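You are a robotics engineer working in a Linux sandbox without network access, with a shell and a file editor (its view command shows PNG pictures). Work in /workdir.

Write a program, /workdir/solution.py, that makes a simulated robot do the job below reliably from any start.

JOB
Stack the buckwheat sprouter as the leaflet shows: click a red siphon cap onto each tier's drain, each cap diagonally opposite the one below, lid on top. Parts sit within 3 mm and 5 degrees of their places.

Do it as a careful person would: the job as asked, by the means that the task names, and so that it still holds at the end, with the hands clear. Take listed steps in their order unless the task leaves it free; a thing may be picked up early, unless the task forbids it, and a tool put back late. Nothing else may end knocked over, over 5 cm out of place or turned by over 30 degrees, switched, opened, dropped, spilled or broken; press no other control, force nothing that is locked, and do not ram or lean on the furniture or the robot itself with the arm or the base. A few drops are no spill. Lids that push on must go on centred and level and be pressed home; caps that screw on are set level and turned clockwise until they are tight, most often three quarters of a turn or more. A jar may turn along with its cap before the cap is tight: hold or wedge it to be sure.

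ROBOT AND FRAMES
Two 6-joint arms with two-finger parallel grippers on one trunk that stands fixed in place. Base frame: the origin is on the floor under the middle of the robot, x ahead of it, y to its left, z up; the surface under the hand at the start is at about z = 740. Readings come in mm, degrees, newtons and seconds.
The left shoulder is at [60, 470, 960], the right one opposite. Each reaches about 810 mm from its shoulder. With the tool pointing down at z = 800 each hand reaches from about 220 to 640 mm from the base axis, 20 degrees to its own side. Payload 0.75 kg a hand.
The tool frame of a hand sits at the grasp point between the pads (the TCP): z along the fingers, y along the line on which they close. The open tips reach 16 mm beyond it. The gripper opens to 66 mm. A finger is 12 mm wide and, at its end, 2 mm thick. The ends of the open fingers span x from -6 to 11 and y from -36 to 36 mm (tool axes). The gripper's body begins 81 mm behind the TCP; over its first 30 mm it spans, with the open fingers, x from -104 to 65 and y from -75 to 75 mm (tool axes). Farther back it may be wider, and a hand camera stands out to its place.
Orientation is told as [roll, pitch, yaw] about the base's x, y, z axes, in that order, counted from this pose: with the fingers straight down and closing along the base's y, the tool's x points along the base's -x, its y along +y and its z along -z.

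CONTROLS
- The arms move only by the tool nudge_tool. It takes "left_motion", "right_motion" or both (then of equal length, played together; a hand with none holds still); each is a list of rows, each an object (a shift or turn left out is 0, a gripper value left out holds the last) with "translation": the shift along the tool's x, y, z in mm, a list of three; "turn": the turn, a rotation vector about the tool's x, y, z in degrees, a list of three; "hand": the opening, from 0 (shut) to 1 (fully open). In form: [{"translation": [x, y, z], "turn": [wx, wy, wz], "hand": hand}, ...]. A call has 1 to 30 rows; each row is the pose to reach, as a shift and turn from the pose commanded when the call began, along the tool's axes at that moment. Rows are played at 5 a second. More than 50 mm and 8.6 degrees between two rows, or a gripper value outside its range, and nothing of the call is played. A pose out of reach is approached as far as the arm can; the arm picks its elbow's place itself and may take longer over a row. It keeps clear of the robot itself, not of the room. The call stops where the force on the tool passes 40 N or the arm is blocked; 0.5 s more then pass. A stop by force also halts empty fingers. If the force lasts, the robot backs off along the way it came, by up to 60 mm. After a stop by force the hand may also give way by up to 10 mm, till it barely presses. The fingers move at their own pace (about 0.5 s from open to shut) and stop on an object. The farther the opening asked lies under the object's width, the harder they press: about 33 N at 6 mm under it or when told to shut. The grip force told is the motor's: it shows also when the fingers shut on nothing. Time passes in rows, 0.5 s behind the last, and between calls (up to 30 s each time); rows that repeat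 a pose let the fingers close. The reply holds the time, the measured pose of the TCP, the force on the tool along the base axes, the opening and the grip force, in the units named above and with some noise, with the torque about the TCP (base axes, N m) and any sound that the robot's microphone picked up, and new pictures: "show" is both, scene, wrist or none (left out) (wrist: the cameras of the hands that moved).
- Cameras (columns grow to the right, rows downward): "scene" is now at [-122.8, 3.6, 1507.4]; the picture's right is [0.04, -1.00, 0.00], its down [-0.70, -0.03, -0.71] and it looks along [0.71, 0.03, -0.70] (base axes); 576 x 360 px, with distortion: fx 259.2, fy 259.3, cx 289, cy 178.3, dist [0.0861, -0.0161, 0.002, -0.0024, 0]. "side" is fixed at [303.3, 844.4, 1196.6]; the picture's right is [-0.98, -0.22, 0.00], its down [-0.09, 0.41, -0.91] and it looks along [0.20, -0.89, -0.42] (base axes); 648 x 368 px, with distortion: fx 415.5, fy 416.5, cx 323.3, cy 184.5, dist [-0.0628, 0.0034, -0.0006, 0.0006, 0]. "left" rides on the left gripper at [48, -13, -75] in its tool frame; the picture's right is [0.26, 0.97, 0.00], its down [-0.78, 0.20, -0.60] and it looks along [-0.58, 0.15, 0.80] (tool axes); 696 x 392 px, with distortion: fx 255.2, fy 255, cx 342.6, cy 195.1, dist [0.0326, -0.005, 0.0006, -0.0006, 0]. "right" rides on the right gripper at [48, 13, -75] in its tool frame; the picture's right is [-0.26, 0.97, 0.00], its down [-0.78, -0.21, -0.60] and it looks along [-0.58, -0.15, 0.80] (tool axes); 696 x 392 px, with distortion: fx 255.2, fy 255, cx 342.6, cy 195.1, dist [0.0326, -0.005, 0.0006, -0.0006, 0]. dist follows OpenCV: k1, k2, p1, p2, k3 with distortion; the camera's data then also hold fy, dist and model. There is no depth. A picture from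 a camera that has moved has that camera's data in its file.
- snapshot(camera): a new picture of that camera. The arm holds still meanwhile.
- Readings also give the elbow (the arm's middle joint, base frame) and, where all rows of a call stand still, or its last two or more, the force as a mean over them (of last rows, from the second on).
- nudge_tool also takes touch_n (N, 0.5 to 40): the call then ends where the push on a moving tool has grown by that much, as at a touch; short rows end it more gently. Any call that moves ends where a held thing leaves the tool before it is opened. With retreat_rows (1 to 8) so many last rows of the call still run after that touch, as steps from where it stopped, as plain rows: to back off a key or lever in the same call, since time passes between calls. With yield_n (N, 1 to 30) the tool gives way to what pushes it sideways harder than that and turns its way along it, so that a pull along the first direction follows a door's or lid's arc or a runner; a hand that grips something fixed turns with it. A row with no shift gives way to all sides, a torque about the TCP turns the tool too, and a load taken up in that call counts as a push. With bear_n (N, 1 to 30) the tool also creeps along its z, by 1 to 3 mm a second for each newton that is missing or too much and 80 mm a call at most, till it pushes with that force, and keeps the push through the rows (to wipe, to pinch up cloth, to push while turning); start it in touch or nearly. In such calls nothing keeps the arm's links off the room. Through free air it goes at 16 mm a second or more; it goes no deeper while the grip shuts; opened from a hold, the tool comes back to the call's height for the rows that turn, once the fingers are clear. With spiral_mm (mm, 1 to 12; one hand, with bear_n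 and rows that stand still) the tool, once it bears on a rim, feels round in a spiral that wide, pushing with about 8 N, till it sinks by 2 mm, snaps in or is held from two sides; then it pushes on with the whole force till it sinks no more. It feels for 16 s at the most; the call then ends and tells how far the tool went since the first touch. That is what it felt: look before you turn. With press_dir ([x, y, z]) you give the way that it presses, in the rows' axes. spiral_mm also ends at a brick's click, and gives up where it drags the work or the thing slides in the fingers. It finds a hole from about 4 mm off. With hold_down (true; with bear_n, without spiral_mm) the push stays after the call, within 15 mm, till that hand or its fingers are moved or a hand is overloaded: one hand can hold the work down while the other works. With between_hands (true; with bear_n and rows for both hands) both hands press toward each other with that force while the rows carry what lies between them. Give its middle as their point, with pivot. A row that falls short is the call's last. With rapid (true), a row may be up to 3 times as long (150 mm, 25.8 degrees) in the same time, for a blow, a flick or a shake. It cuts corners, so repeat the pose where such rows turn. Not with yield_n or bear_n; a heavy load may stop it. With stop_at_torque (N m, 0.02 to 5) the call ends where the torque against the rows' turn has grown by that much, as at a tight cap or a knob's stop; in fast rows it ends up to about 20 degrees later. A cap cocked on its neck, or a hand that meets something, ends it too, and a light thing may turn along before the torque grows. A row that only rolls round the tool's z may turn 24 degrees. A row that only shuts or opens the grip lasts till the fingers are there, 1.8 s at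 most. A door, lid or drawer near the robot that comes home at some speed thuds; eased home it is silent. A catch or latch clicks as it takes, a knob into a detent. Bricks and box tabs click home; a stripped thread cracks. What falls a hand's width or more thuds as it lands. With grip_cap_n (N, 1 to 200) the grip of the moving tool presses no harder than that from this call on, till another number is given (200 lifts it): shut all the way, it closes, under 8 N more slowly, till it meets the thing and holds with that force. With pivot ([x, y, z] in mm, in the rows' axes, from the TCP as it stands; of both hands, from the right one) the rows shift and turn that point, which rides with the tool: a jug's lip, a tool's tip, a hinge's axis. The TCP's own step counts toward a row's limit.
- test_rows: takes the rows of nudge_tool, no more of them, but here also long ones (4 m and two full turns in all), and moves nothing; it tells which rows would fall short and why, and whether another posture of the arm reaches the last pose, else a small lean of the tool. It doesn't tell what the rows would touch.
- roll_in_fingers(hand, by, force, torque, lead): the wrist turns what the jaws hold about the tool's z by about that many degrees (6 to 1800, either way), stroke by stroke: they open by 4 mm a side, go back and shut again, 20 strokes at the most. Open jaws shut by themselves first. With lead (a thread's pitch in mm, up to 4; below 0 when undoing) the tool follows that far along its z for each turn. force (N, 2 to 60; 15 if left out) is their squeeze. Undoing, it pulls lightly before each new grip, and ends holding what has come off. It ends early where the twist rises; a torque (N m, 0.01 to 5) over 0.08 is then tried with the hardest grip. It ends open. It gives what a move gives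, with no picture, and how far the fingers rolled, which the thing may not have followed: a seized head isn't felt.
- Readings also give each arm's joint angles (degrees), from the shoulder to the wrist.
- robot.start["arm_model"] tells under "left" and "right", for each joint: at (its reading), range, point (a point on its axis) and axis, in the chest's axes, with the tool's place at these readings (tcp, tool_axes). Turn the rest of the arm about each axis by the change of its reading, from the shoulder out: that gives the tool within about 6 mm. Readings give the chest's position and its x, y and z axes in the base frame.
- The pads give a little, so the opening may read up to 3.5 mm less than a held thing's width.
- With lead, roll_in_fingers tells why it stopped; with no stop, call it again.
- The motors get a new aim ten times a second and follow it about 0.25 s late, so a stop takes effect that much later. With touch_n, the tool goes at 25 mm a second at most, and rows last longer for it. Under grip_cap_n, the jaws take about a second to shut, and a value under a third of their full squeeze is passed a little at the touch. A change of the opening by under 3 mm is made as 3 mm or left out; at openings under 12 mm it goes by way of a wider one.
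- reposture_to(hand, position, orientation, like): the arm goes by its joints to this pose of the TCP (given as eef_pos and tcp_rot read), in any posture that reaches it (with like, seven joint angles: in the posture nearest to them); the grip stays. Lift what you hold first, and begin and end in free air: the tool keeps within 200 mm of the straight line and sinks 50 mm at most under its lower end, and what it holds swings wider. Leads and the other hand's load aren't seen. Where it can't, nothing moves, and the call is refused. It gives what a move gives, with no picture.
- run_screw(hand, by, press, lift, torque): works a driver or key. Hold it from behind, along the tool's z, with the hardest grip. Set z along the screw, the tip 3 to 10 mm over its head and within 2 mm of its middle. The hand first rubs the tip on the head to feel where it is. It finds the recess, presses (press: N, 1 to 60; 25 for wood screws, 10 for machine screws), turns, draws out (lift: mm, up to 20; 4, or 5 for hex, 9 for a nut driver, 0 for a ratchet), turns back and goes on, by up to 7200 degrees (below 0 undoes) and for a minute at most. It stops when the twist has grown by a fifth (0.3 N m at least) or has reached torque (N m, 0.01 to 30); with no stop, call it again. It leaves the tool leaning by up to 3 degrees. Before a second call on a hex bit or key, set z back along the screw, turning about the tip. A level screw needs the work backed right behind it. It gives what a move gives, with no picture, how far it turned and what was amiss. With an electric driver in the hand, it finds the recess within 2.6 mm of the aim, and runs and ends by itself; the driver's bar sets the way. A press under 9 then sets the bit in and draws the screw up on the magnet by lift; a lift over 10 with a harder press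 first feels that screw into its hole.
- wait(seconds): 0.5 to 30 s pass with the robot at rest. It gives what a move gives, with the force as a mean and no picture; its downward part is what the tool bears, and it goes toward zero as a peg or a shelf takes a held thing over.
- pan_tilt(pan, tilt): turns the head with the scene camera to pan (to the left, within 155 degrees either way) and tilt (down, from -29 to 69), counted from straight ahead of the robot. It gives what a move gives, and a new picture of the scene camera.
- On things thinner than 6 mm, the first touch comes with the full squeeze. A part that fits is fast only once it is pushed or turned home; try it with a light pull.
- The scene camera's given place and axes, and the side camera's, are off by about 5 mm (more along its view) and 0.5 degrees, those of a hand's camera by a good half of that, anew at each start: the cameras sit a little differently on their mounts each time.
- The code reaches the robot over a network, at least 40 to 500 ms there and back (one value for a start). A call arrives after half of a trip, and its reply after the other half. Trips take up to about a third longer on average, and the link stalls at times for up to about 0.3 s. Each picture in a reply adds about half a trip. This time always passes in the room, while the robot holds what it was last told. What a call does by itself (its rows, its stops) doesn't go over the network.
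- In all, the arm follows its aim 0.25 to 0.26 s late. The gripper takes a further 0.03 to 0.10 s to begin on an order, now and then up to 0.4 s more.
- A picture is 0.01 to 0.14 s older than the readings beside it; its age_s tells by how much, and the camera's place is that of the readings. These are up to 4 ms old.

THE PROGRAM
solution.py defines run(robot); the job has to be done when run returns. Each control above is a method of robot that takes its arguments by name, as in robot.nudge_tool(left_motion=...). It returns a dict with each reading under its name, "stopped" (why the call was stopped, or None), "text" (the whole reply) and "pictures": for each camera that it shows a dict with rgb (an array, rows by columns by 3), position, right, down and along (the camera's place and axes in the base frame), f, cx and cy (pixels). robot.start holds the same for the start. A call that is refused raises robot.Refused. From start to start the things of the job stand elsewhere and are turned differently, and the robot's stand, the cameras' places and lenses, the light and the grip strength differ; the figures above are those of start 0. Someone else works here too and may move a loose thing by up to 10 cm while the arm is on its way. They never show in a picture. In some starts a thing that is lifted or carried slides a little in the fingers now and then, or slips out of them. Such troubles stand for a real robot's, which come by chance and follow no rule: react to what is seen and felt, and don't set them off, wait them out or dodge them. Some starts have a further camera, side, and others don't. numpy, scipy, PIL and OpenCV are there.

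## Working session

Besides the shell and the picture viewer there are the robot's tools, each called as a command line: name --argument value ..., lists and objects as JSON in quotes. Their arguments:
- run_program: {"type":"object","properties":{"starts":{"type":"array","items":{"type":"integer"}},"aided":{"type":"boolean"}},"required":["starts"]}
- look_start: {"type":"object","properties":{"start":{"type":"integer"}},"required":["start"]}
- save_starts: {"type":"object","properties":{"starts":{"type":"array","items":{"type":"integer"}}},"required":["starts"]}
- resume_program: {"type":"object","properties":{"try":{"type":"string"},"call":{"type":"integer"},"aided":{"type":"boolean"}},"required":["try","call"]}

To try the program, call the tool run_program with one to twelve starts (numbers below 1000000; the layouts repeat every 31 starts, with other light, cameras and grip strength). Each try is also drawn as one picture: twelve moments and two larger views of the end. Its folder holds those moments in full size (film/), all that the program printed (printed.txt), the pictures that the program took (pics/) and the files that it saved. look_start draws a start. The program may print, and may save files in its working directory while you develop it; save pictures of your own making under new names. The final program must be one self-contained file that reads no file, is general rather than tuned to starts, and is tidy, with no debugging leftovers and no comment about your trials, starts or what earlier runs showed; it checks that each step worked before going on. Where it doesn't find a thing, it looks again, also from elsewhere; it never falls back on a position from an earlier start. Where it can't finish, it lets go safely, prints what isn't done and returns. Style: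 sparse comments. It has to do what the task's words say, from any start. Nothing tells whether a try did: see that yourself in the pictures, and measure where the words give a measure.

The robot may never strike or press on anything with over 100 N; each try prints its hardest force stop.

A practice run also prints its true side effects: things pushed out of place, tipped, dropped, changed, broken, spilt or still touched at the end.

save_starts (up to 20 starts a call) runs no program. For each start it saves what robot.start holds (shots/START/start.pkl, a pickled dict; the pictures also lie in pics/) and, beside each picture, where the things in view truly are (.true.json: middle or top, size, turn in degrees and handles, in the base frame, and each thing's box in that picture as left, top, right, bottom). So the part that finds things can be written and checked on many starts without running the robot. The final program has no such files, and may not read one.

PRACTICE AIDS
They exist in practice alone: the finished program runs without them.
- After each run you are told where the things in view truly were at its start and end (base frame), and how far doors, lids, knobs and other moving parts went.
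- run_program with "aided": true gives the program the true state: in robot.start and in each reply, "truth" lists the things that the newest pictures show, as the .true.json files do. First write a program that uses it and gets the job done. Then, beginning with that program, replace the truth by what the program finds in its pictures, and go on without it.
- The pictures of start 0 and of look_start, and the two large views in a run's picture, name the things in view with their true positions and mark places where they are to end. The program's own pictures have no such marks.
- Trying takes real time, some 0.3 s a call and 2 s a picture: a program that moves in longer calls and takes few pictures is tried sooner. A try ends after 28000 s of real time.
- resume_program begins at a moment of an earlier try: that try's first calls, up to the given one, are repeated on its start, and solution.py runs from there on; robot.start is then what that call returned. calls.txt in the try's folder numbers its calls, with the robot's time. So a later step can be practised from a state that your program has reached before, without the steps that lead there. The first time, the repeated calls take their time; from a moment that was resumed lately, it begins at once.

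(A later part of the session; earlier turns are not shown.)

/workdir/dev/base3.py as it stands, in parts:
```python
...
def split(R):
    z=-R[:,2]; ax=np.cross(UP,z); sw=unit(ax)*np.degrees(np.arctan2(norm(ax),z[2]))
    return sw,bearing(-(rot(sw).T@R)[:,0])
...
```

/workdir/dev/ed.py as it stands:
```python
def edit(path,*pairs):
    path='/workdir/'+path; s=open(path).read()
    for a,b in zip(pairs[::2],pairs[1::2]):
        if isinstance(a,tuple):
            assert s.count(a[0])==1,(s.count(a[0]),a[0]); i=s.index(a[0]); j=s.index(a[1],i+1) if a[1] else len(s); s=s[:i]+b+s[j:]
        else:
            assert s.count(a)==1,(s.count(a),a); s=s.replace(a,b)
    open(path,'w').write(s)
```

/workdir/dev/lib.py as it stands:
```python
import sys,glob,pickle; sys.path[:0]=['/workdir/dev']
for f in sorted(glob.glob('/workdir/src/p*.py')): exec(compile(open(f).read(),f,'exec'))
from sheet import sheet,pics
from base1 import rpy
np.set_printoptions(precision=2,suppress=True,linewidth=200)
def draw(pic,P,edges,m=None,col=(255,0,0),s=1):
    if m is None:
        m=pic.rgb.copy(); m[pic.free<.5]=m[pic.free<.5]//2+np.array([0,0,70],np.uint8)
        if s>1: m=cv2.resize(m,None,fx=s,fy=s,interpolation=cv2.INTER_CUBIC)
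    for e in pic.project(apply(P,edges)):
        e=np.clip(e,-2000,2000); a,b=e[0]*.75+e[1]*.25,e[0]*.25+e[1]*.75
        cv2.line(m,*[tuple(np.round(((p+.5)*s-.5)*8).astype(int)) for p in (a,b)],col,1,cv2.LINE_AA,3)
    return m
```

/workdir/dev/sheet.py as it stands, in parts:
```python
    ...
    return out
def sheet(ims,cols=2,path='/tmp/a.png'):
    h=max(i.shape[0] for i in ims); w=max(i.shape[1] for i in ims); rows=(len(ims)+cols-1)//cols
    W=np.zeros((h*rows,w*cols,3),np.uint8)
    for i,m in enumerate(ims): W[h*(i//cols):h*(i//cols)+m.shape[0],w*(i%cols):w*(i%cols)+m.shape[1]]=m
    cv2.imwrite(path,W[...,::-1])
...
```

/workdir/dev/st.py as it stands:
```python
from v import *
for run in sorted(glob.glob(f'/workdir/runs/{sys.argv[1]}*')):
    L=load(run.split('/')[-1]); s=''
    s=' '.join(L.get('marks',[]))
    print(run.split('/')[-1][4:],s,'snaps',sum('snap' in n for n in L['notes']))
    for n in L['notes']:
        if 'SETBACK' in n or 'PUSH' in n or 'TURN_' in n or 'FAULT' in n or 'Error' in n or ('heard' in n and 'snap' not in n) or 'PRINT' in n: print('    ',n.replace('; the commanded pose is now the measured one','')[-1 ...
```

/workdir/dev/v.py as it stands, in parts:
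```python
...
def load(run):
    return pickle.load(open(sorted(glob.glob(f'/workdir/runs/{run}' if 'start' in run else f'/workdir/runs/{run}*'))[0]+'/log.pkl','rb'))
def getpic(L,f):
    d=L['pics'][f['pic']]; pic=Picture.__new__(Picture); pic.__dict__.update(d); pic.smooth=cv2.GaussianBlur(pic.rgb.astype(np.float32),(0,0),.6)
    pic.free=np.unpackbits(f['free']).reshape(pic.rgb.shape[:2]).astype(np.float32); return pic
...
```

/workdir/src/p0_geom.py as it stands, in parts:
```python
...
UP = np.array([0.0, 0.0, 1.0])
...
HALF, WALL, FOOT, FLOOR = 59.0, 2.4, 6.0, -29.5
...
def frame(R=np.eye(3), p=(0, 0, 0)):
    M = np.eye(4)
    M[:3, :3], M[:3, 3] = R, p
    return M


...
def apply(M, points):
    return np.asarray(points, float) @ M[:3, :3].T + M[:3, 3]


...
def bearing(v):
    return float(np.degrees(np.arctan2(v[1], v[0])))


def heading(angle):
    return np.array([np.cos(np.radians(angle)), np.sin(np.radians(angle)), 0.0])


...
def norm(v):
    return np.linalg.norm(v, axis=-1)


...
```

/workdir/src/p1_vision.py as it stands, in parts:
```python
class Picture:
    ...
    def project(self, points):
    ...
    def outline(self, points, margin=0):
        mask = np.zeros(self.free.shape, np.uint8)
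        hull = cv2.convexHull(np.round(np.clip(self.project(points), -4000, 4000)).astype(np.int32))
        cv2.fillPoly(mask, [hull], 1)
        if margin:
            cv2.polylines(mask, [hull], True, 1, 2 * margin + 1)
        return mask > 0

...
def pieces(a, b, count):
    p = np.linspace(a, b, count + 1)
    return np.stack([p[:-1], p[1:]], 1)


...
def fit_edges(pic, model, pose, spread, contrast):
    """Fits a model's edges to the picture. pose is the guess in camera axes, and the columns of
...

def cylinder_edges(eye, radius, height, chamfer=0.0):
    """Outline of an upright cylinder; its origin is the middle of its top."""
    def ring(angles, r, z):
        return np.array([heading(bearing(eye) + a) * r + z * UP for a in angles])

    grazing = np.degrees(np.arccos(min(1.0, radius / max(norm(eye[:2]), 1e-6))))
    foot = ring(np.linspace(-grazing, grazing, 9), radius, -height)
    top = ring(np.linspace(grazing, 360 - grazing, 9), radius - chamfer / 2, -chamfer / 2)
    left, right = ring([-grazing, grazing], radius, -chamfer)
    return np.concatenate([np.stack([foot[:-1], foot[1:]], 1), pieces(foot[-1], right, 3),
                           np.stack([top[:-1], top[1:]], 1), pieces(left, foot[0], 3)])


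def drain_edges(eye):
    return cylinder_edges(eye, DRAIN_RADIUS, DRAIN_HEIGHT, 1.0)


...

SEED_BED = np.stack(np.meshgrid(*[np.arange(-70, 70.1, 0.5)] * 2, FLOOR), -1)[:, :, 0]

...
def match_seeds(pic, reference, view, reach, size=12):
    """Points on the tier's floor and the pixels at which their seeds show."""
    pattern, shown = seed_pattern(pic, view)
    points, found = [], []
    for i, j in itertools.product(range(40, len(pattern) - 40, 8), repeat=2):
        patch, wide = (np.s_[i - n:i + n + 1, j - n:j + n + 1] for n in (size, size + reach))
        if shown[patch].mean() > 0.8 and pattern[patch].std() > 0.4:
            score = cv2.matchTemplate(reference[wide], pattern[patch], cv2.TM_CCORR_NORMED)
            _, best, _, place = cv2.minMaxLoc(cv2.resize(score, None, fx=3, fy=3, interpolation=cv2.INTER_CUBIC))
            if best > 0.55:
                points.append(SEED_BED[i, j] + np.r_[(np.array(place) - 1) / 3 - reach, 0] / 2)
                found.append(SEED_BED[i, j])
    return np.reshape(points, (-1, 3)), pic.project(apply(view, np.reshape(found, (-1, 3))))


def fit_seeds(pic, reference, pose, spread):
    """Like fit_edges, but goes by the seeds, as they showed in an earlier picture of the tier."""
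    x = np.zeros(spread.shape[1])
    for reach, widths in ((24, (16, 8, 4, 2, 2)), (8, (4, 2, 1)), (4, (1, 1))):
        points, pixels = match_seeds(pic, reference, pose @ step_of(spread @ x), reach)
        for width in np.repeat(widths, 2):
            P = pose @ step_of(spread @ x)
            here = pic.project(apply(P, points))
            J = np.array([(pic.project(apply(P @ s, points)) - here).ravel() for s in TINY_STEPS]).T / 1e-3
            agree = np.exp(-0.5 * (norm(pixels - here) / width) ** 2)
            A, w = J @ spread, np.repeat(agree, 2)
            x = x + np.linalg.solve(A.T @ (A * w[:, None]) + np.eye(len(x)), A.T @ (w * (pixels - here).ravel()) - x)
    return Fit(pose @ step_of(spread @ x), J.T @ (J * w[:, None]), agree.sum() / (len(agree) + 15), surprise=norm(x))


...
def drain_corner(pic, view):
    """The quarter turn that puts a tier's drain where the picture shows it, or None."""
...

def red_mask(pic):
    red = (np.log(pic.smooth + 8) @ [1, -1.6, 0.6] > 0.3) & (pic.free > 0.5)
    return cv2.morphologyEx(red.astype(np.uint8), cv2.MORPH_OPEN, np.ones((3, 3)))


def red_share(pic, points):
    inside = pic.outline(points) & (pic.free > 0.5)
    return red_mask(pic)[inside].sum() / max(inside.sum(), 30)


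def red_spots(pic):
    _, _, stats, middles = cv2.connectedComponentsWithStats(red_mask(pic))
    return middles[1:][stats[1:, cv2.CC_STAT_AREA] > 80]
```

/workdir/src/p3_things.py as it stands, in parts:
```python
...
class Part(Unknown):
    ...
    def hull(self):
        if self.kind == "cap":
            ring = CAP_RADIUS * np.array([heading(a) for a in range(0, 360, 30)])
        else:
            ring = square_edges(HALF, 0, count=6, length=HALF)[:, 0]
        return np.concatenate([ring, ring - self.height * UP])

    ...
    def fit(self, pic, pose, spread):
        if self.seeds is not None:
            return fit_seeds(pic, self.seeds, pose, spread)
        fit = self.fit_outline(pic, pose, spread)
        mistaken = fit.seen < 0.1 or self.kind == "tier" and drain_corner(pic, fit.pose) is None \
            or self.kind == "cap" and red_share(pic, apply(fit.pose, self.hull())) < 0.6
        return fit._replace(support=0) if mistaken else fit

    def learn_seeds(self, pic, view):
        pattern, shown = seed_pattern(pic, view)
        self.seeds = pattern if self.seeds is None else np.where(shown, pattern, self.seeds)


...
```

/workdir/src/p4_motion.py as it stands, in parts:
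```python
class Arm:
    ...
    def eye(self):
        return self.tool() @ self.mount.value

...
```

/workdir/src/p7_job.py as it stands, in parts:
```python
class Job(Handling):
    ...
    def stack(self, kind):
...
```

run_program --starts '[6,12,13]' --aided true

```text
start 6: the program ran to its end; ended at 580 s after 214 calls; force stops 0; side effects: none; picture: runs/016_start6/film.png
truly, at the start (base frame, mm): sprouting tier middle [484.0, 191.0, 763.0], turned 2.0 degrees; sprouting tier middle [628.0, 221.0, 763.0], turned -88.0 degrees; sprouting tier middle [600.0, -363.0, 763.0], turned 177.0 degrees; sprouter lid middle [456.0, -344.0, 760.0], turned -93.0 degrees; sprouter drip basin middle [536.0, -102.0, 758.0], turned -148.0 degrees; siphon cap middle [450.0, 320.0, 753.0], turned -88.0 degrees; siphon cap middle [505.0, 322.0, 753.0], turned -88.0 degrees; siphon cap middle [449.0, -459.0, 753.0], turned -93.0 degrees; sprouter parts tray middle [553.0, 238.0, 745.0], turned -88.0 degrees; sprouter fittings tray middle [524.0, -388.0, 745.0], turned -93.0 degrees
truly, at the end (base frame, mm): sprouting tier middle [306.0, 1.0, 789.0], turned -91.0 degrees; sprouting tier middle [628.0, 221.0, 763.0], turned -88.0 degrees; sprouting tier middle [600.0, -363.0, 763.0], turned 177.0 degrees; sprouter lid middle [456.0, -344.0, 760.0], turned -93.0 degrees; sprouter drip basin middle [305.0, 1.0, 758.0], turned 179.0 degrees; siphon cap middle [450.0, 320.0, 753.0], turned -88.0 degrees; siphon cap middle [505.0, 322.0, 753.0], turned -88.0 degrees; siphon cap middle [264.0, -162.0, 749.0], turned -4.0 degrees; brown gift box lid flap middle [315.0, -689.0, 741.0], turned to 0.0 degrees (shut 90.0, open 0.0); brown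 gift box left lid wing middle [215.0, -782.0, 741.0], turned to 0.0 degrees (shut 90.0, open 0.0); brown gift box lid middle [315.0, -785.0, 741.0], turned to 0.0 degrees (shut 90.0, open 0.0); sprouter fittings tray middle [524.0, -388.0, 745.0], turned -93.0 degrees; brown gift box right lid wing middle [415.0, -782.0, 741.0], turned to 0.0 degrees (shut 90.0, open 0.0); brown gift box back wall middle [315.0, -886.0, 741.0], turned to -0.0 degrees (shut 90.0, open 0.0); brown gift box left back ear middle [205.0, -886.0, 741.0], turned to 0.0 degrees (shut 90.0, open 0.0)
truly, parts that move: brown gift box lid flap turns from 90 (shut) to 0 (open) degrees: 0 at the start, 0 to 0 on the way, 0 at the end; brown gift box left lid wing turns from 90 (shut) to 0 (open) degrees: 0 at the start, 0 to 0 on the way, 0 at the end; brown gift box lid turns from 90 (shut) to 0 (open) degrees: 0 at the start, 0 to 0 on the way, 0 at the end; brown gift box right lid wing turns from 90 (shut) to 0 (open) degrees: 0 at the start, 0 to 0 on the way, 0 at the end; brown gift box back wall turns from 90 (shut) to 0 (open) degrees: -0 at the start, -0 to -0 on the way, -0 at the end; brown gift box left back ear turns from 90 (shut) to 0 (open) degrees: 0 at the start, 0 to 0 on the way, 0 at the end; brown gift box right back ear turns from 90 (shut) to 0 (open) degrees: 0 at the start, 0 to 0 on the way, 0 at the end
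Not done: lowest cap, middle tier, middle cap, top tier, top cap, lid (no hand can bring the cap to the stack).

start 12: the program ran to its end; ended at 535 s after 232 calls; force stops 0; side effects: none; picture: runs/016_start12/film.png
truly, at the start (base frame, mm): sprouting tier middle [466.0, 232.0, 763.0], turned -8.0 degrees; sprouting tier middle [613.0, 237.0, 763.0], turned -98.0 degrees; sprouting tier middle [605.0, -326.0, 763.0], turned -175.0 degrees; sprouter lid middle [460.0, -328.0, 760.0], turned -85.0 degrees; sprouter drip basin middle [538.0, -77.0, 758.0], turned 72.0 degrees; siphon cap middle [453.0, 365.0, 753.0], turned -98.0 degrees; siphon cap middle [508.0, 357.0, 753.0], turned -98.0 degrees; siphon cap middle [470.0, -443.0, 753.0], turned -85.0 degrees; sprouter fittings tray middle [533.0, -362.0, 745.0], turned -85.0 degrees; sprouter parts tray middle [541.0, 267.0, 745.0], turned -98.0 degrees
truly, at the end (base frame, mm): sprouting tier middle [310.0, 2.0, 789.0], turned -90.0 degrees; sprouting tier middle [613.0, 237.0, 763.0], turned -98.0 degrees; sprouting tier middle [605.0, -326.0, 763.0], turned -175.0 degrees; sprouter lid middle [460.0, -328.0, 760.0], turned -85.0 degrees; sprouter drip basin middle [310.0, 2.0, 758.0], turned -180.0 degrees; siphon cap middle [258.0, 164.0, 749.0], turned -94.0 degrees; siphon cap middle [508.0, 357.0, 753.0], turned -98.0 degrees; siphon cap middle [470.0, -443.0, 753.0], turned -85.0 degrees; brown gift box lid flap middle [315.0, -689.0, 741.0], turned to 0.0 degrees (shut 90.0, open 0.0); brown gift box left lid wing middle [215.0, -782.0, 741.0], turned to 0.0 degrees (shut 90.0, open 0.0); brown gift box lid middle [315.0, -785.0, 741.0], turned to 0.0 degrees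 (shut 90.0, open 0.0); brown gift box right lid wing middle [415.0, -782.0, 741.0], turned to 0.0 degrees (shut 90.0, open 0.0); sprouter fittings tray middle [533.0, -362.0, 745.0], turned -85.0 degrees; sprouter parts tray middle [541.0, 267.0, 745.0], turned -98.0 degrees; brown gift box back wall middle [315.0, -886.0, 741.0], turned to -0.0 degrees (shut 90.0, open 0.0); brown gift box left back ear middle [205.0, -886.0, 741.0], turned to 0.0 degrees (shut 90.0, open 0.0)
truly, parts that move: brown gift box lid flap turns from 90 (shut) to 0 (open) degrees: 0 at the start, 0 to 0 on the way, 0 at the end; brown gift box left lid wing turns from 90 (shut) to 0 (open) degrees: 0 at the start, 0 to 0 on the way, 0 at the end; brown gift box lid turns from 90 (shut) to 0 (open) degrees: 0 at the start, 0 to 0 on the way, 0 at the end; brown gift box right lid wing turns from 90 (shut) to 0 (open) degrees: 0 at the start, 0 to 0 on the way, 0 at the end; brown gift box back wall turns from 90 (shut) to 0 (open) degrees: -0 at the start, -0 to -0 on the way, -0 at the end; brown gift box left back ear turns from 90 (shut) to 0 (open) degrees: 0 at the start, 0 to 0 on the way, 0 at the end; brown gift box right back ear turns from 90 (shut) to 0 (open) degrees: 0 at the start, 0 to 0 on the way, 0 at the end
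Not done: lowest cap, middle tier, middle cap, top tier, top cap, lid (no hand can bring the cap to the stack).

start 13: the program ran to its end; ended at 544 s after 236 calls; force stops 0; side effects: none; picture: runs/016_start13/film.png
truly, at the start (base frame, mm): sprouting tier middle [485.0, 290.0, 763.0], turned 0.0 degrees; sprouting tier middle [630.0, 315.0, 763.0], turned -90.0 degrees; sprouting tier middle [613.0, -266.0, 763.0], turned 179.0 degrees; sprouter lid middle [468.0, -254.0, 760.0], turned -91.0 degrees; sprouter drip basin middle [531.0, -3.0, 758.0], turned -132.0 degrees; siphon cap middle [455.0, 420.0, 753.0], turned -90.0 degrees; siphon cap middle [510.0, 420.0, 753.0], turned -90.0 degrees; siphon cap middle [466.0, -369.0, 753.0], turned -91.0 degrees; sprouter parts tray middle [555.0, 335.0, 745.0], turned -90.0 degrees
truly, at the end (base frame, mm): sprouting tier middle [305.0, 0.0, 789.0], turned -90.0 degrees; sprouting tier middle [630.0, 315.0, 763.0], turned -90.0 degrees; sprouting tier middle [613.0, -266.0, 763.0], turned 179.0 degrees; sprouter lid middle [468.0, -254.0, 760.0], turned -91.0 degrees; sprouter drip basin middle [305.0, 1.0, 758.0], turned 180.0 degrees; siphon cap middle [455.0, 420.0, 753.0], turned -90.0 degrees; siphon cap middle [510.0, 420.0, 753.0], turned -90.0 degrees; siphon cap middle [267.0, -155.0, 749.0], turned -79.0 degrees; brown gift box lid flap middle [315.0, -589.0, 741.0], turned to 0.0 degrees (shut 90.0, open 0.0); brown gift box left lid wing middle [215.0, -682.0, 741.0], turned to 0.0 degrees (shut 90.0, open 0.0); brown gift box lid middle [315.0, -685.0, 741.0], turned to 0.0 degrees (shut 90.0, open 0.0); brown gift box right lid wing middle [416.0, -682.0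, 741.0], turned to 0.0 degrees (shut 90.0, open 0.0); brown gift box back wall middle [315.0, -786.0, 741.0], turned to -0.0 degrees (shut 90.0, open 0.0); brown gift box left back ear middle [205.0, -786.0, 741.0], turned to 0.0 degrees (shut 90.0, open 0.0); brown gift box right back ear middle [426.0, -786.0, 741.0], turned to 0.0 degrees (shut 90.0, open 0.0); granola bar middle [510.0, -720.0, 748.0], turned -87.0 degrees
truly, parts that move: brown gift box lid flap turns from 90 (shut) to 0 (open) degrees: 0 at the start, 0 to 0 on the way, 0 at the end; brown gift box left lid wing turns from 90 (shut) to 0 (open) degrees: 0 at the start, 0 to 0 on the way, 0 at the end; brown gift box lid turns from 90 (shut) to 0 (open) degrees: 0 at the start, 0 to 0 on the way, 0 at the end; brown gift box right lid wing turns from 90 (shut) to 0 (open) degrees: 0 at the start, 0 to 0 on the way, 0 at the end; brown gift box back wall turns from 90 (shut) to 0 (open) degrees: -0 at the start, -0 to -0 on the way, -0 at the end; brown gift box left back ear turns from 90 (shut) to 0 (open) degrees: 0 at the start, 0 to 0 on the way, 0 at the end; brown gift box right back ear turns from 90 (shut) to 0 (open) degrees: 0 at the start, 0 to 0 on the way, 0 at the end
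Not done: lowest cap, middle tier, middle cap, top tier, top cap, lid (no hand can bring the cap to the stack).
```

```bash
cd /workdir/dev && python3 st.py 016; grep -hE "inspect|cpu|CANDID" ../runs/016*/notes.txt | sed 's/  */ /g' | cut -c1-130 | head -40
```

```text
start12 t0 =-1 c-39 c-39 c-38 c-38 c-38 c-39 c-38 snaps 0
     #98 SETBACK no hand can bring the cap to the stack
     #120 SETBACK no hand can bring the cap to the stack
     #142 SETBACK no hand can bring the cap to the stack
     #163 SETBACK no hand can bring the cap to the stack
     #185 SETBACK no hand can bring the cap to the stack
     #207 SETBACK no hand can bring the cap to the stack
     #229 SETBACK no hand can bring the cap to the stack
     #229 SETBACK no hand can bring the cap to the stack
start13 t1 =0 c-39 c-36 c-37 c-38 c-32 c-36 c-36 snaps 0
     #99 SETBACK no hand can bring the cap to the stack
     #125 SETBACK no hand can bring the cap to the stack
     #146 SETBACK no hand can bring the cap to the stack
     #167 SETBACK no hand can bring the cap to the stack
     #189 SETBACK no hand can bring the cap to the stack
     #211 SETBACK no hand can bring the cap to the stack
     #233 SETBACK no hand can bring the cap to the stack
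     #233 SETBACK no hand can bring the cap to the stack
start6 t3 =2 c-39 c-38 c-31 c-38 snaps 0
     #104 SETBACK no hand can bring the cap to the stack
     #127 SETBACK no hand can bring the cap to the stack
     #140 SETBACK the cap is not under the hand
     #153 SETBACK the cap is not under the hand
     #166 SETBACK the cap is not under the hand
     #187 SETBACK no hand can bring the cap to the stack
     #211 SETBACK no hand can bring the cap to the stack
     #211 SETBACK no hand can bring the cap to the stack
#14 inspect tier True [619.4 234.5 763.6] lean 0 ax 59 true [613.0, 237.0, 763.0] y-98.0 t0
#18 inspect cap True [460.6 362.9 753.5] lean 0 ax 52 true [453.0, 365.0, 753.0] y-98.0 t0
#22 inspect cap True [514.9 356.1 752.9] lean 0 ax 87 true [508.0, 357.0, 753.0] y-98.0 t0
#35 inspect tier True [ 595.6 -326.8 763.1] lean 0 ax -2 true [605.0, -326.0, 763.0] y-175.0 t0
#39 inspect cap True [ 461. -443.3 751.1] lean 0 ax -39 true [470.0, -443.0, 753.0] y-85.0 t0
#41 CANDIDATES
#41 inspect basin True [532.3 -78. 756.9] lean 0 ax -173 true [538.0, -77.0, 758.0] y72.0 t0
#43 CANDIDATES
#106 inspect cap True [265.8 159.8 750.8] lean 0 ax -146 true [261.0, 164.0, 749.0] y-97.0 t0
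#128 inspect cap True [265.4 158.5 751.2] lean 0 ax 140 true [261.0, 163.0, 749.0] y-97.0 t0
#149 inspect cap True [264.4 161.1 751.1] lean 0 ax -131 true [259.0, 166.0, 749.0] y-94.0 t0
#171 inspect cap True [266.1 159.5 750.9] lean 0 ax 9 true [260.0, 164.0, 749.0] y-94.0 t0
#193 inspect cap True [266.2 159.5 751.3] lean 0 ax -176 true [260.0, 164.0, 749.0] y-94.0 t0
#215 inspect cap True [265.4 159.5 751.5] lean 0 ax -16 true [259.0, 164.0, 749.0] y-94.0 t0
#232 cpu 72
#14 inspect tier True [633.9 317.5 762.9] lean 0 ax 49 true [630.0, 315.0, 763.0] y-90.0 t0
#18 inspect cap True [459.3 423.3 752.2] lean 0 ax 79 true [455.0, 420.0, 753.0] y-90.0 t0
#22 inspect cap True [514.6 423.6 752.1] lean 0 ax 61 true [510.0, 420.0, 753.0] y-90.0 t0
#35 inspect tier True [ 611.3 -269. 763.1] lean 0 ax -10 true [613.0, -266.0, 763.0] y179.0 t0
#39 inspect cap True [ 465.5 -371.1 753.3] lean 0 ax 44 true [466.0, -369.0, 753.0] y-91.0 t0
#41 inspect basin True [531.2 -5.1 757.9] lean 0 ax 63 true [531.0, -3.0, 758.0] y-132.0 t0
#107 inspect cap True [ 265.5 -156.7 752. ] lean 7 ax -97 true [265.0, -156.0, 749.0] y-90.0 t0
#132 inspect cap True [ 264.9 -158.6 751.2] lean 0 ax 77 true [263.0, -159.0, 749.0] y-90.0 t0
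#153 inspect cap True [ 265.7 -158.9 751.2] lean 0 ax 140 true [264.0, -160.0, 749.0] y-89.0 t0
#174 inspect cap True [ 265.1 -159.5 752.9] lean 7 ax -98 true [264.0, -160.0, 749.0] y-89.0 t0
#197 inspect cap True [ 261.7 -161.3 752. ] lean 8 ax -98 true [261.0, -161.0, 749.0] y-78.0 t0
#219 inspect cap True [ 265.3 -158.9 751. ] lean 7 ax -99 true [266.0, -156.0, 749.0] y-78.0 t0
#236 cpu 62
#12 CANDIDATES
#14 inspect tier True [627. 225.1 763.3] lean 0 ax 30 true [628.0, 221.0, 763.0] y-88.0 t0
#20 inspect cap True [449.3 323.4 752.2] lean 0 ax 0 true [450.0, 320.0, 753.0] y-88.0 t0
#26 inspect cap True [504.8 325.8 750.3] lean 0 ax 143 true [505.0, 322.0, 753.0] y-88.0 t0
#39 CANDIDATES
#39 inspect tier True [ 600. -362.4 762.4] lean 1 ax -7 true [600.0, -363.0, 763.0] y177.0 t0
#43 inspect cap True [ 451.1 -458.4 752.6] lean 0 ax -9 true [449.0, -459.0, 753.0] y-93.0 t0
#45 inspect basin True [538.6 -99.6 757.9] lean 0 ax 16 true [536.0, -102.0, 758.0] y-148.0 t0
#47 CANDIDATES
#111 inspect cap True [ 265.5 -159.6 751.7] lean 0 ax 128 true [264.0, -160.0, 749.0] y-3.0 t0
#134 inspect cap True [ 265.6 -158.4 751.6] lean 0 ax 119 true [264.0, -159.0, 749.0] y-3.0 t0
#147 inspect cap True [ 265.8 -157.4 752.2] lean 0 ax 140 true [264.0, -159.0, 749.0] y-3.0 t0
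```

```bash
cd /workdir/dev && grep -E "^#(12|14|1[68]|2[0246]|39|47|13[4-9]|140) " ../runs/016_start6/notes.txt | sed 's/  */ /g' | cut -c1-110 | grep -v inspect
```

```text
#12 fit4 tier s sup 0.34 seen 1.00 chi 1.4 [-2.2 -0. -1.2 0.2 0.4 -0.1]
#12 CANDIDATES
#12 fit6 tier s sup 0.76 seen 1.00 chi 0.4 [ 0.6 -1.1 -1.5 -0.6 0. -0.3]
#12 fit7 tier s sup 0.26 seen 1.00 chi 2.9 [ 5.7 -14.6 -10.5 3.8 0.7 -3.2]
#14 fit8 tier e sup 0.56 seen 1.00 chi 1.2 [-9.2 -9.4 0.1 -0.2 0.3 0.3]
#39 fit32 tier e sup 0.00 seen 1.00 chi 2.2 [-2.7 -5.5 -0.7 0.1 1. -0.7]
#39 CANDIDATES
#39 fit34 tier e sup 0.57 seen 1.00 chi 0.0 [-0. -0. 0. 0. -0. -0.]
#39 fit35 tier e sup 0.00 seen 1.00 chi 0.0 [ 0. 0. -0.1 0. 0. -0. ]
#47 fit42 basin e sup 0.35 seen 1.00 chi 1.2 [-1.6 0.4 1.4 0.2 0.1 0.3]
#47 CANDIDATES
#47 fit44 basin e sup 0.35 seen 1.00 chi 0.0 [ 0. 0. -0. 0. 0. -0.]
#47 fit45 basin e sup 0.31 seen 0.71 chi 0.1 [-0.3 -0.4 0.3 -0.1 -0. -0.1]
#134 easiest None
#134 easiest right cap [ 265.6 -158.4 751.6] from [ 57. 377. -196. -0. 0. 3.] to [ 57. 375. -197. 0. 0. 3.]
#136 fit88 cap e sup 0.42 seen 1.00 chi 0.6 [ 0.4 0.1 -0.6 0.1 -0.1 0.1]
#138 fit90 cap e sup 0.60 seen 1.00 chi 0.6 [-0.1 -0.2 -1.1 -0.1 -0. 0. ]
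#140 fit92 cap e sup 0.44 seen 1.00 chi 0.3 [ 0.2 0.2 -0.3 0.1 0. -0. ]
#140 SETBACK the cap is not under the hand
```

```bash
cd /workdir/dev && python3 - <<'E'
from v import *
def zoom(L,i,s=6,n=260):
    f=L['fits'][i]; pic=getpic(L,f); c=pic.project(apply(f['pose'],f['edges'])).mean((0,1))
    m=draw(pic,f['pose'],f['edges'],cv2.resize(pic.rgb,None,fx=s,fy=s,interpolation=cv2.INTER_CUBIC),(255,255,0),s); m=cv2.getRectSubPix(m,(n,n),tuple(map(float,c*s)))
    cv2.putText(m,f"{i} {f['support']:.2f}",(5,n-8),0,.6,(255,255,0),1); return m
L=load('016_start6'); M=load('016_start13')
ims=[zoom(L,i) for i in (88,90,92)]+[zoom(M,i) for i,f in enumerate(M['fits']) if f['call']==107 and f['kind']=='cap']
print([(f['call'],f['kind']) for f in L['fits'][9:24]])
open('v.py','a').write('''
def zoom(L,i,s=6,n=260):
    f=L['fits'][i]; pic=getpic(L,f); c=pic.project(apply(f['pose'],f['edges'])).mean((0,1))
    m=draw(pic,f['pose'],f['edges'],cv2.resize(pic.rgb,None,fx=s,fy=s,interpolation=cv2.INTER_CUBIC),(255,255,0),s); m=cv2.getRectSubPix(m,(n,n),tuple(map(float,c*s)))
    cv2.putText(m,f"{i} {f['support']:.2f}",(5,n-8),0,.6,(255,255,0),1); return m
''')
P=sorted(glob.glob('/workdir/runs/016_start6/pics/*left.png'))[5:7]
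top=np.hstack(ims); bot=np.hstack([cv2.imread(p)[...,::-1] for p in P])[:,:1300]
cv2.imwrite('/tmp/a.png',np.vstack([top,bot])[...,::-1])
E
```

```text
[(14, 'tier'), (18, 'posture'), (18, 'posture'), (18, 'cap'), (18, 'cap'), (20, 'posture'), (20, 'posture'), (20, 'cap'), (20, 'cap'), (24, 'posture'), (24, 'posture'), (24, 'cap'), (24, 'cap'), (26, 'posture'), (26, 'posture')]
```

View /tmp/a.png

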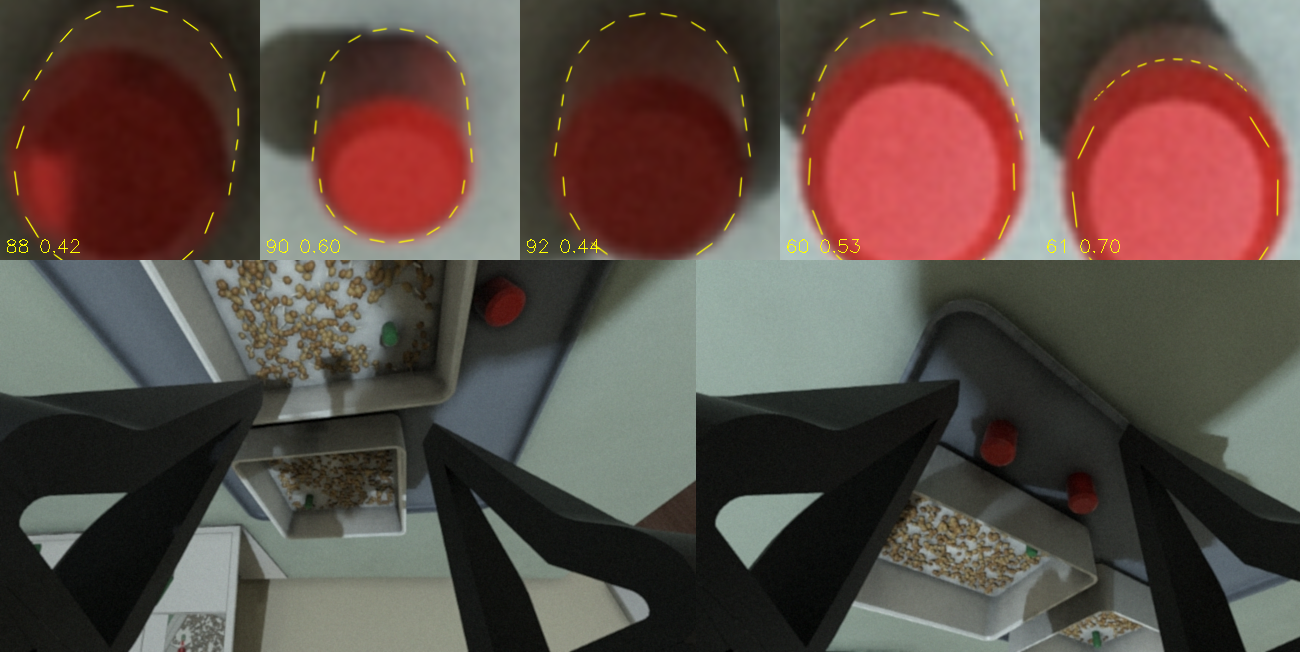

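```bash
cd /workdir/dev && cat > /tmp/e.py <<'E'
from ed import edit
edit('src/p1_vision.py',('def cylinder_edges','def drain_edges'),'''def cylinder_edges(eye, radius, height, chamfer):
    """Outline of a cylinder with a chamfered top; its origin is the middle of its top."""
    def arc(first, last, r, z):
        points = np.array([heading(bearing(eye) + a) * r + z * UP for a in np.linspace(first, last, 9)])
        return np.stack([points[:-1], points[1:]], 1)

    grazing = np.degrees(np.arccos(min(1.0, radius / max(norm(eye[:2]), 1e-6))))
    foot = arc(-grazing, grazing - 360 * (eye[2] < -height), radius, -height)
    rim = (radius, -chamfer) if abs(eye[2]) > norm(eye[:2]) else (radius - chamfer, 0)
    top = arc(grazing, 360 * (eye[2] > 0) - grazing, *rim)
    left, right, rise = foot[0, 0], foot[-1, 1], (height - chamfer) * UP
    return np.concatenate([foot, pieces(right, right + rise, 3), top, pieces(left + rise, left, 3)])


''',
'np.arange(-70, 70.1, 0.5)','np.arange(-56, 56.1, 0.5)',
('    points, found = [], []\n','            _, best'),'''    reference, points, found = np.pad(reference, reach), [], []
    for i, j in itertools.product(range(size, len(pattern) - size, 8), repeat=2):
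        patch, wide = (np.s_[i - size:i + size + n, j - size:j + size + n] for n in (1, 2 * reach + 1))
        if shown[patch].mean() > 0.8 and pattern[patch].std() > 0.4:
            score = cv2.matchTemplate(reference[wide], pattern[patch], cv2.TM_CCORR_NORMED)
''','((24, (16, 8, 4, 2, 2)),','((56, (50, 25, 12, 6, 3, 2)),',
('def red_mask','def red_spots'),'''def red_mask(pic):
    red = (np.log(pic.smooth + 8) @ [1, -1.6, 0.6] > 0.25) & (pic.free > 0.5)
    return cv2.morphologyEx(red.astype(np.uint8), cv2.MORPH_OPEN, np.ones((3, 3)))


def green_mask(pic):
    return np.log(pic.smooth + 8) @ [-1, 1, 0] > 0.2


def share(pic, mask, points):
    inside = pic.outline(points) & (pic.free > 0.5)
    return mask(pic)[inside].sum() / max(inside.sum(), 30)


''')
edit('src/p3_things.py',('        mistaken = ','    def learn_seeds'),'''        if self.kind == "tier":
            plausible = drain_corner(pic, fit.pose) is not None
        else:
            plausible = share(pic, red_mask if self.kind == "cap" else green_mask, apply(fit.pose, self.hull())) > 0.5
        return fit if plausible and fit.seen > 0.04 else fit._replace(support=0)

''')
E
PYTHONPATH=. python3 /tmp/e.py; cat > cp.py <<'E'
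from v import *
D=[];T=[]
for run in sorted(glob.glob('/workdir/runs/015*'))[::2]:
    L=load(run.split('/')[-1]); done=set(); held={f['pic'] for f in L['fits'] if f['kind']=='cap' and f['held']}
    for i,f in enumerate(L['fits']):
        if (f['pic'],f['kind']) in done: continue
        done.add((f['pic'],f['kind']))
        if f['kind']=='cap' and f['spread'][5,5]: D.append((getpic(L,f),f['pose'],f['held']))
        if f['kind']=='tier' and f['pic'] in held: T.append((getpic(L,f),f['pose']))
H=np.array([d[2] for d in D])
for r,h,c in [(8.1,19.5,2),(7.9,19.5,2),(7.9,19,2),(7.9,19,1.5),(7.9,19,2.5),(7.75,19,2),(7.9,18.5,2)]:
    F=[fit_edges(pic,lambda e:cylinder_edges(e,r,h,c),P,np.diag([1,1,.3,.3,.3,0]),red_inside) for pic,P,_ in D]; S=np.array([f.support for f in F])
    print(r,h,c,S[H].mean().round(3),S[~H].mean().round(3),S.min().round(2))
for r,h,c in [(3.85,12.5,1),(3.85,12,1),(4,12,1),(3.85,11,1),(4,11,1),(4,12,1.5),(3.9,11.5,1)]:
    F=[fit_edges(pic,lambda e:cylinder_edges(e,r,h,c),P@frame(p=[30,30,FLOOR+h]),np.diag([2,2,1,.3,.3,0]),dark_green_inside) for pic,P in T]
    print(r,h,c,np.mean([f.support for f in F]).round(3))
E
python3 cp.py
```

```text
8.1 19.5 2 0.776 0.708 0.61
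7.9 19.5 2 0.755 0.728 0.61
7.9 19 2 0.717 0.711 0.59
7.9 19 1.5 0.773 0.735 0.63
7.9 19 2.5 0.625 0.671 0.46
7.75 19 2 0.621 0.637 0.45
7.9 18.5 2 0.662 0.689 0.51
3.85 12.5 1 0.712
3.85 12 1 0.715
4 12 1 0.686
3.85 11 1 0.679
4 11 1 0.679
4 12 1.5 0.682
3.9 11.5 1 0.702
```

```bash
cd /workdir && ls && wc -l src/*.py && cat mk.sh
```

```text
dev
mk.sh
n.sh
pics
runs
shots
solution.py
src
start0
tab.py
   92 src/p0_geom.py
  314 src/p1_vision.py
   37 src/p2_arm.py
  179 src/p3_things.py
  223 src/p4_motion.py
  241 src/p5_bench.py
  124 src/p6_hands.py
  221 src/p7_job.py
 1431 total
#!/bin/bash
# ./mk.sh dev [extra.py] | final
cd /workdir; if [ "$1" = final ]; then cat src/p*.py > solution.py; else cat src/p*.py dev/hook.py $2 > solution.py; fi; python3 -c "import solution"; rm -rf __pycache__
```

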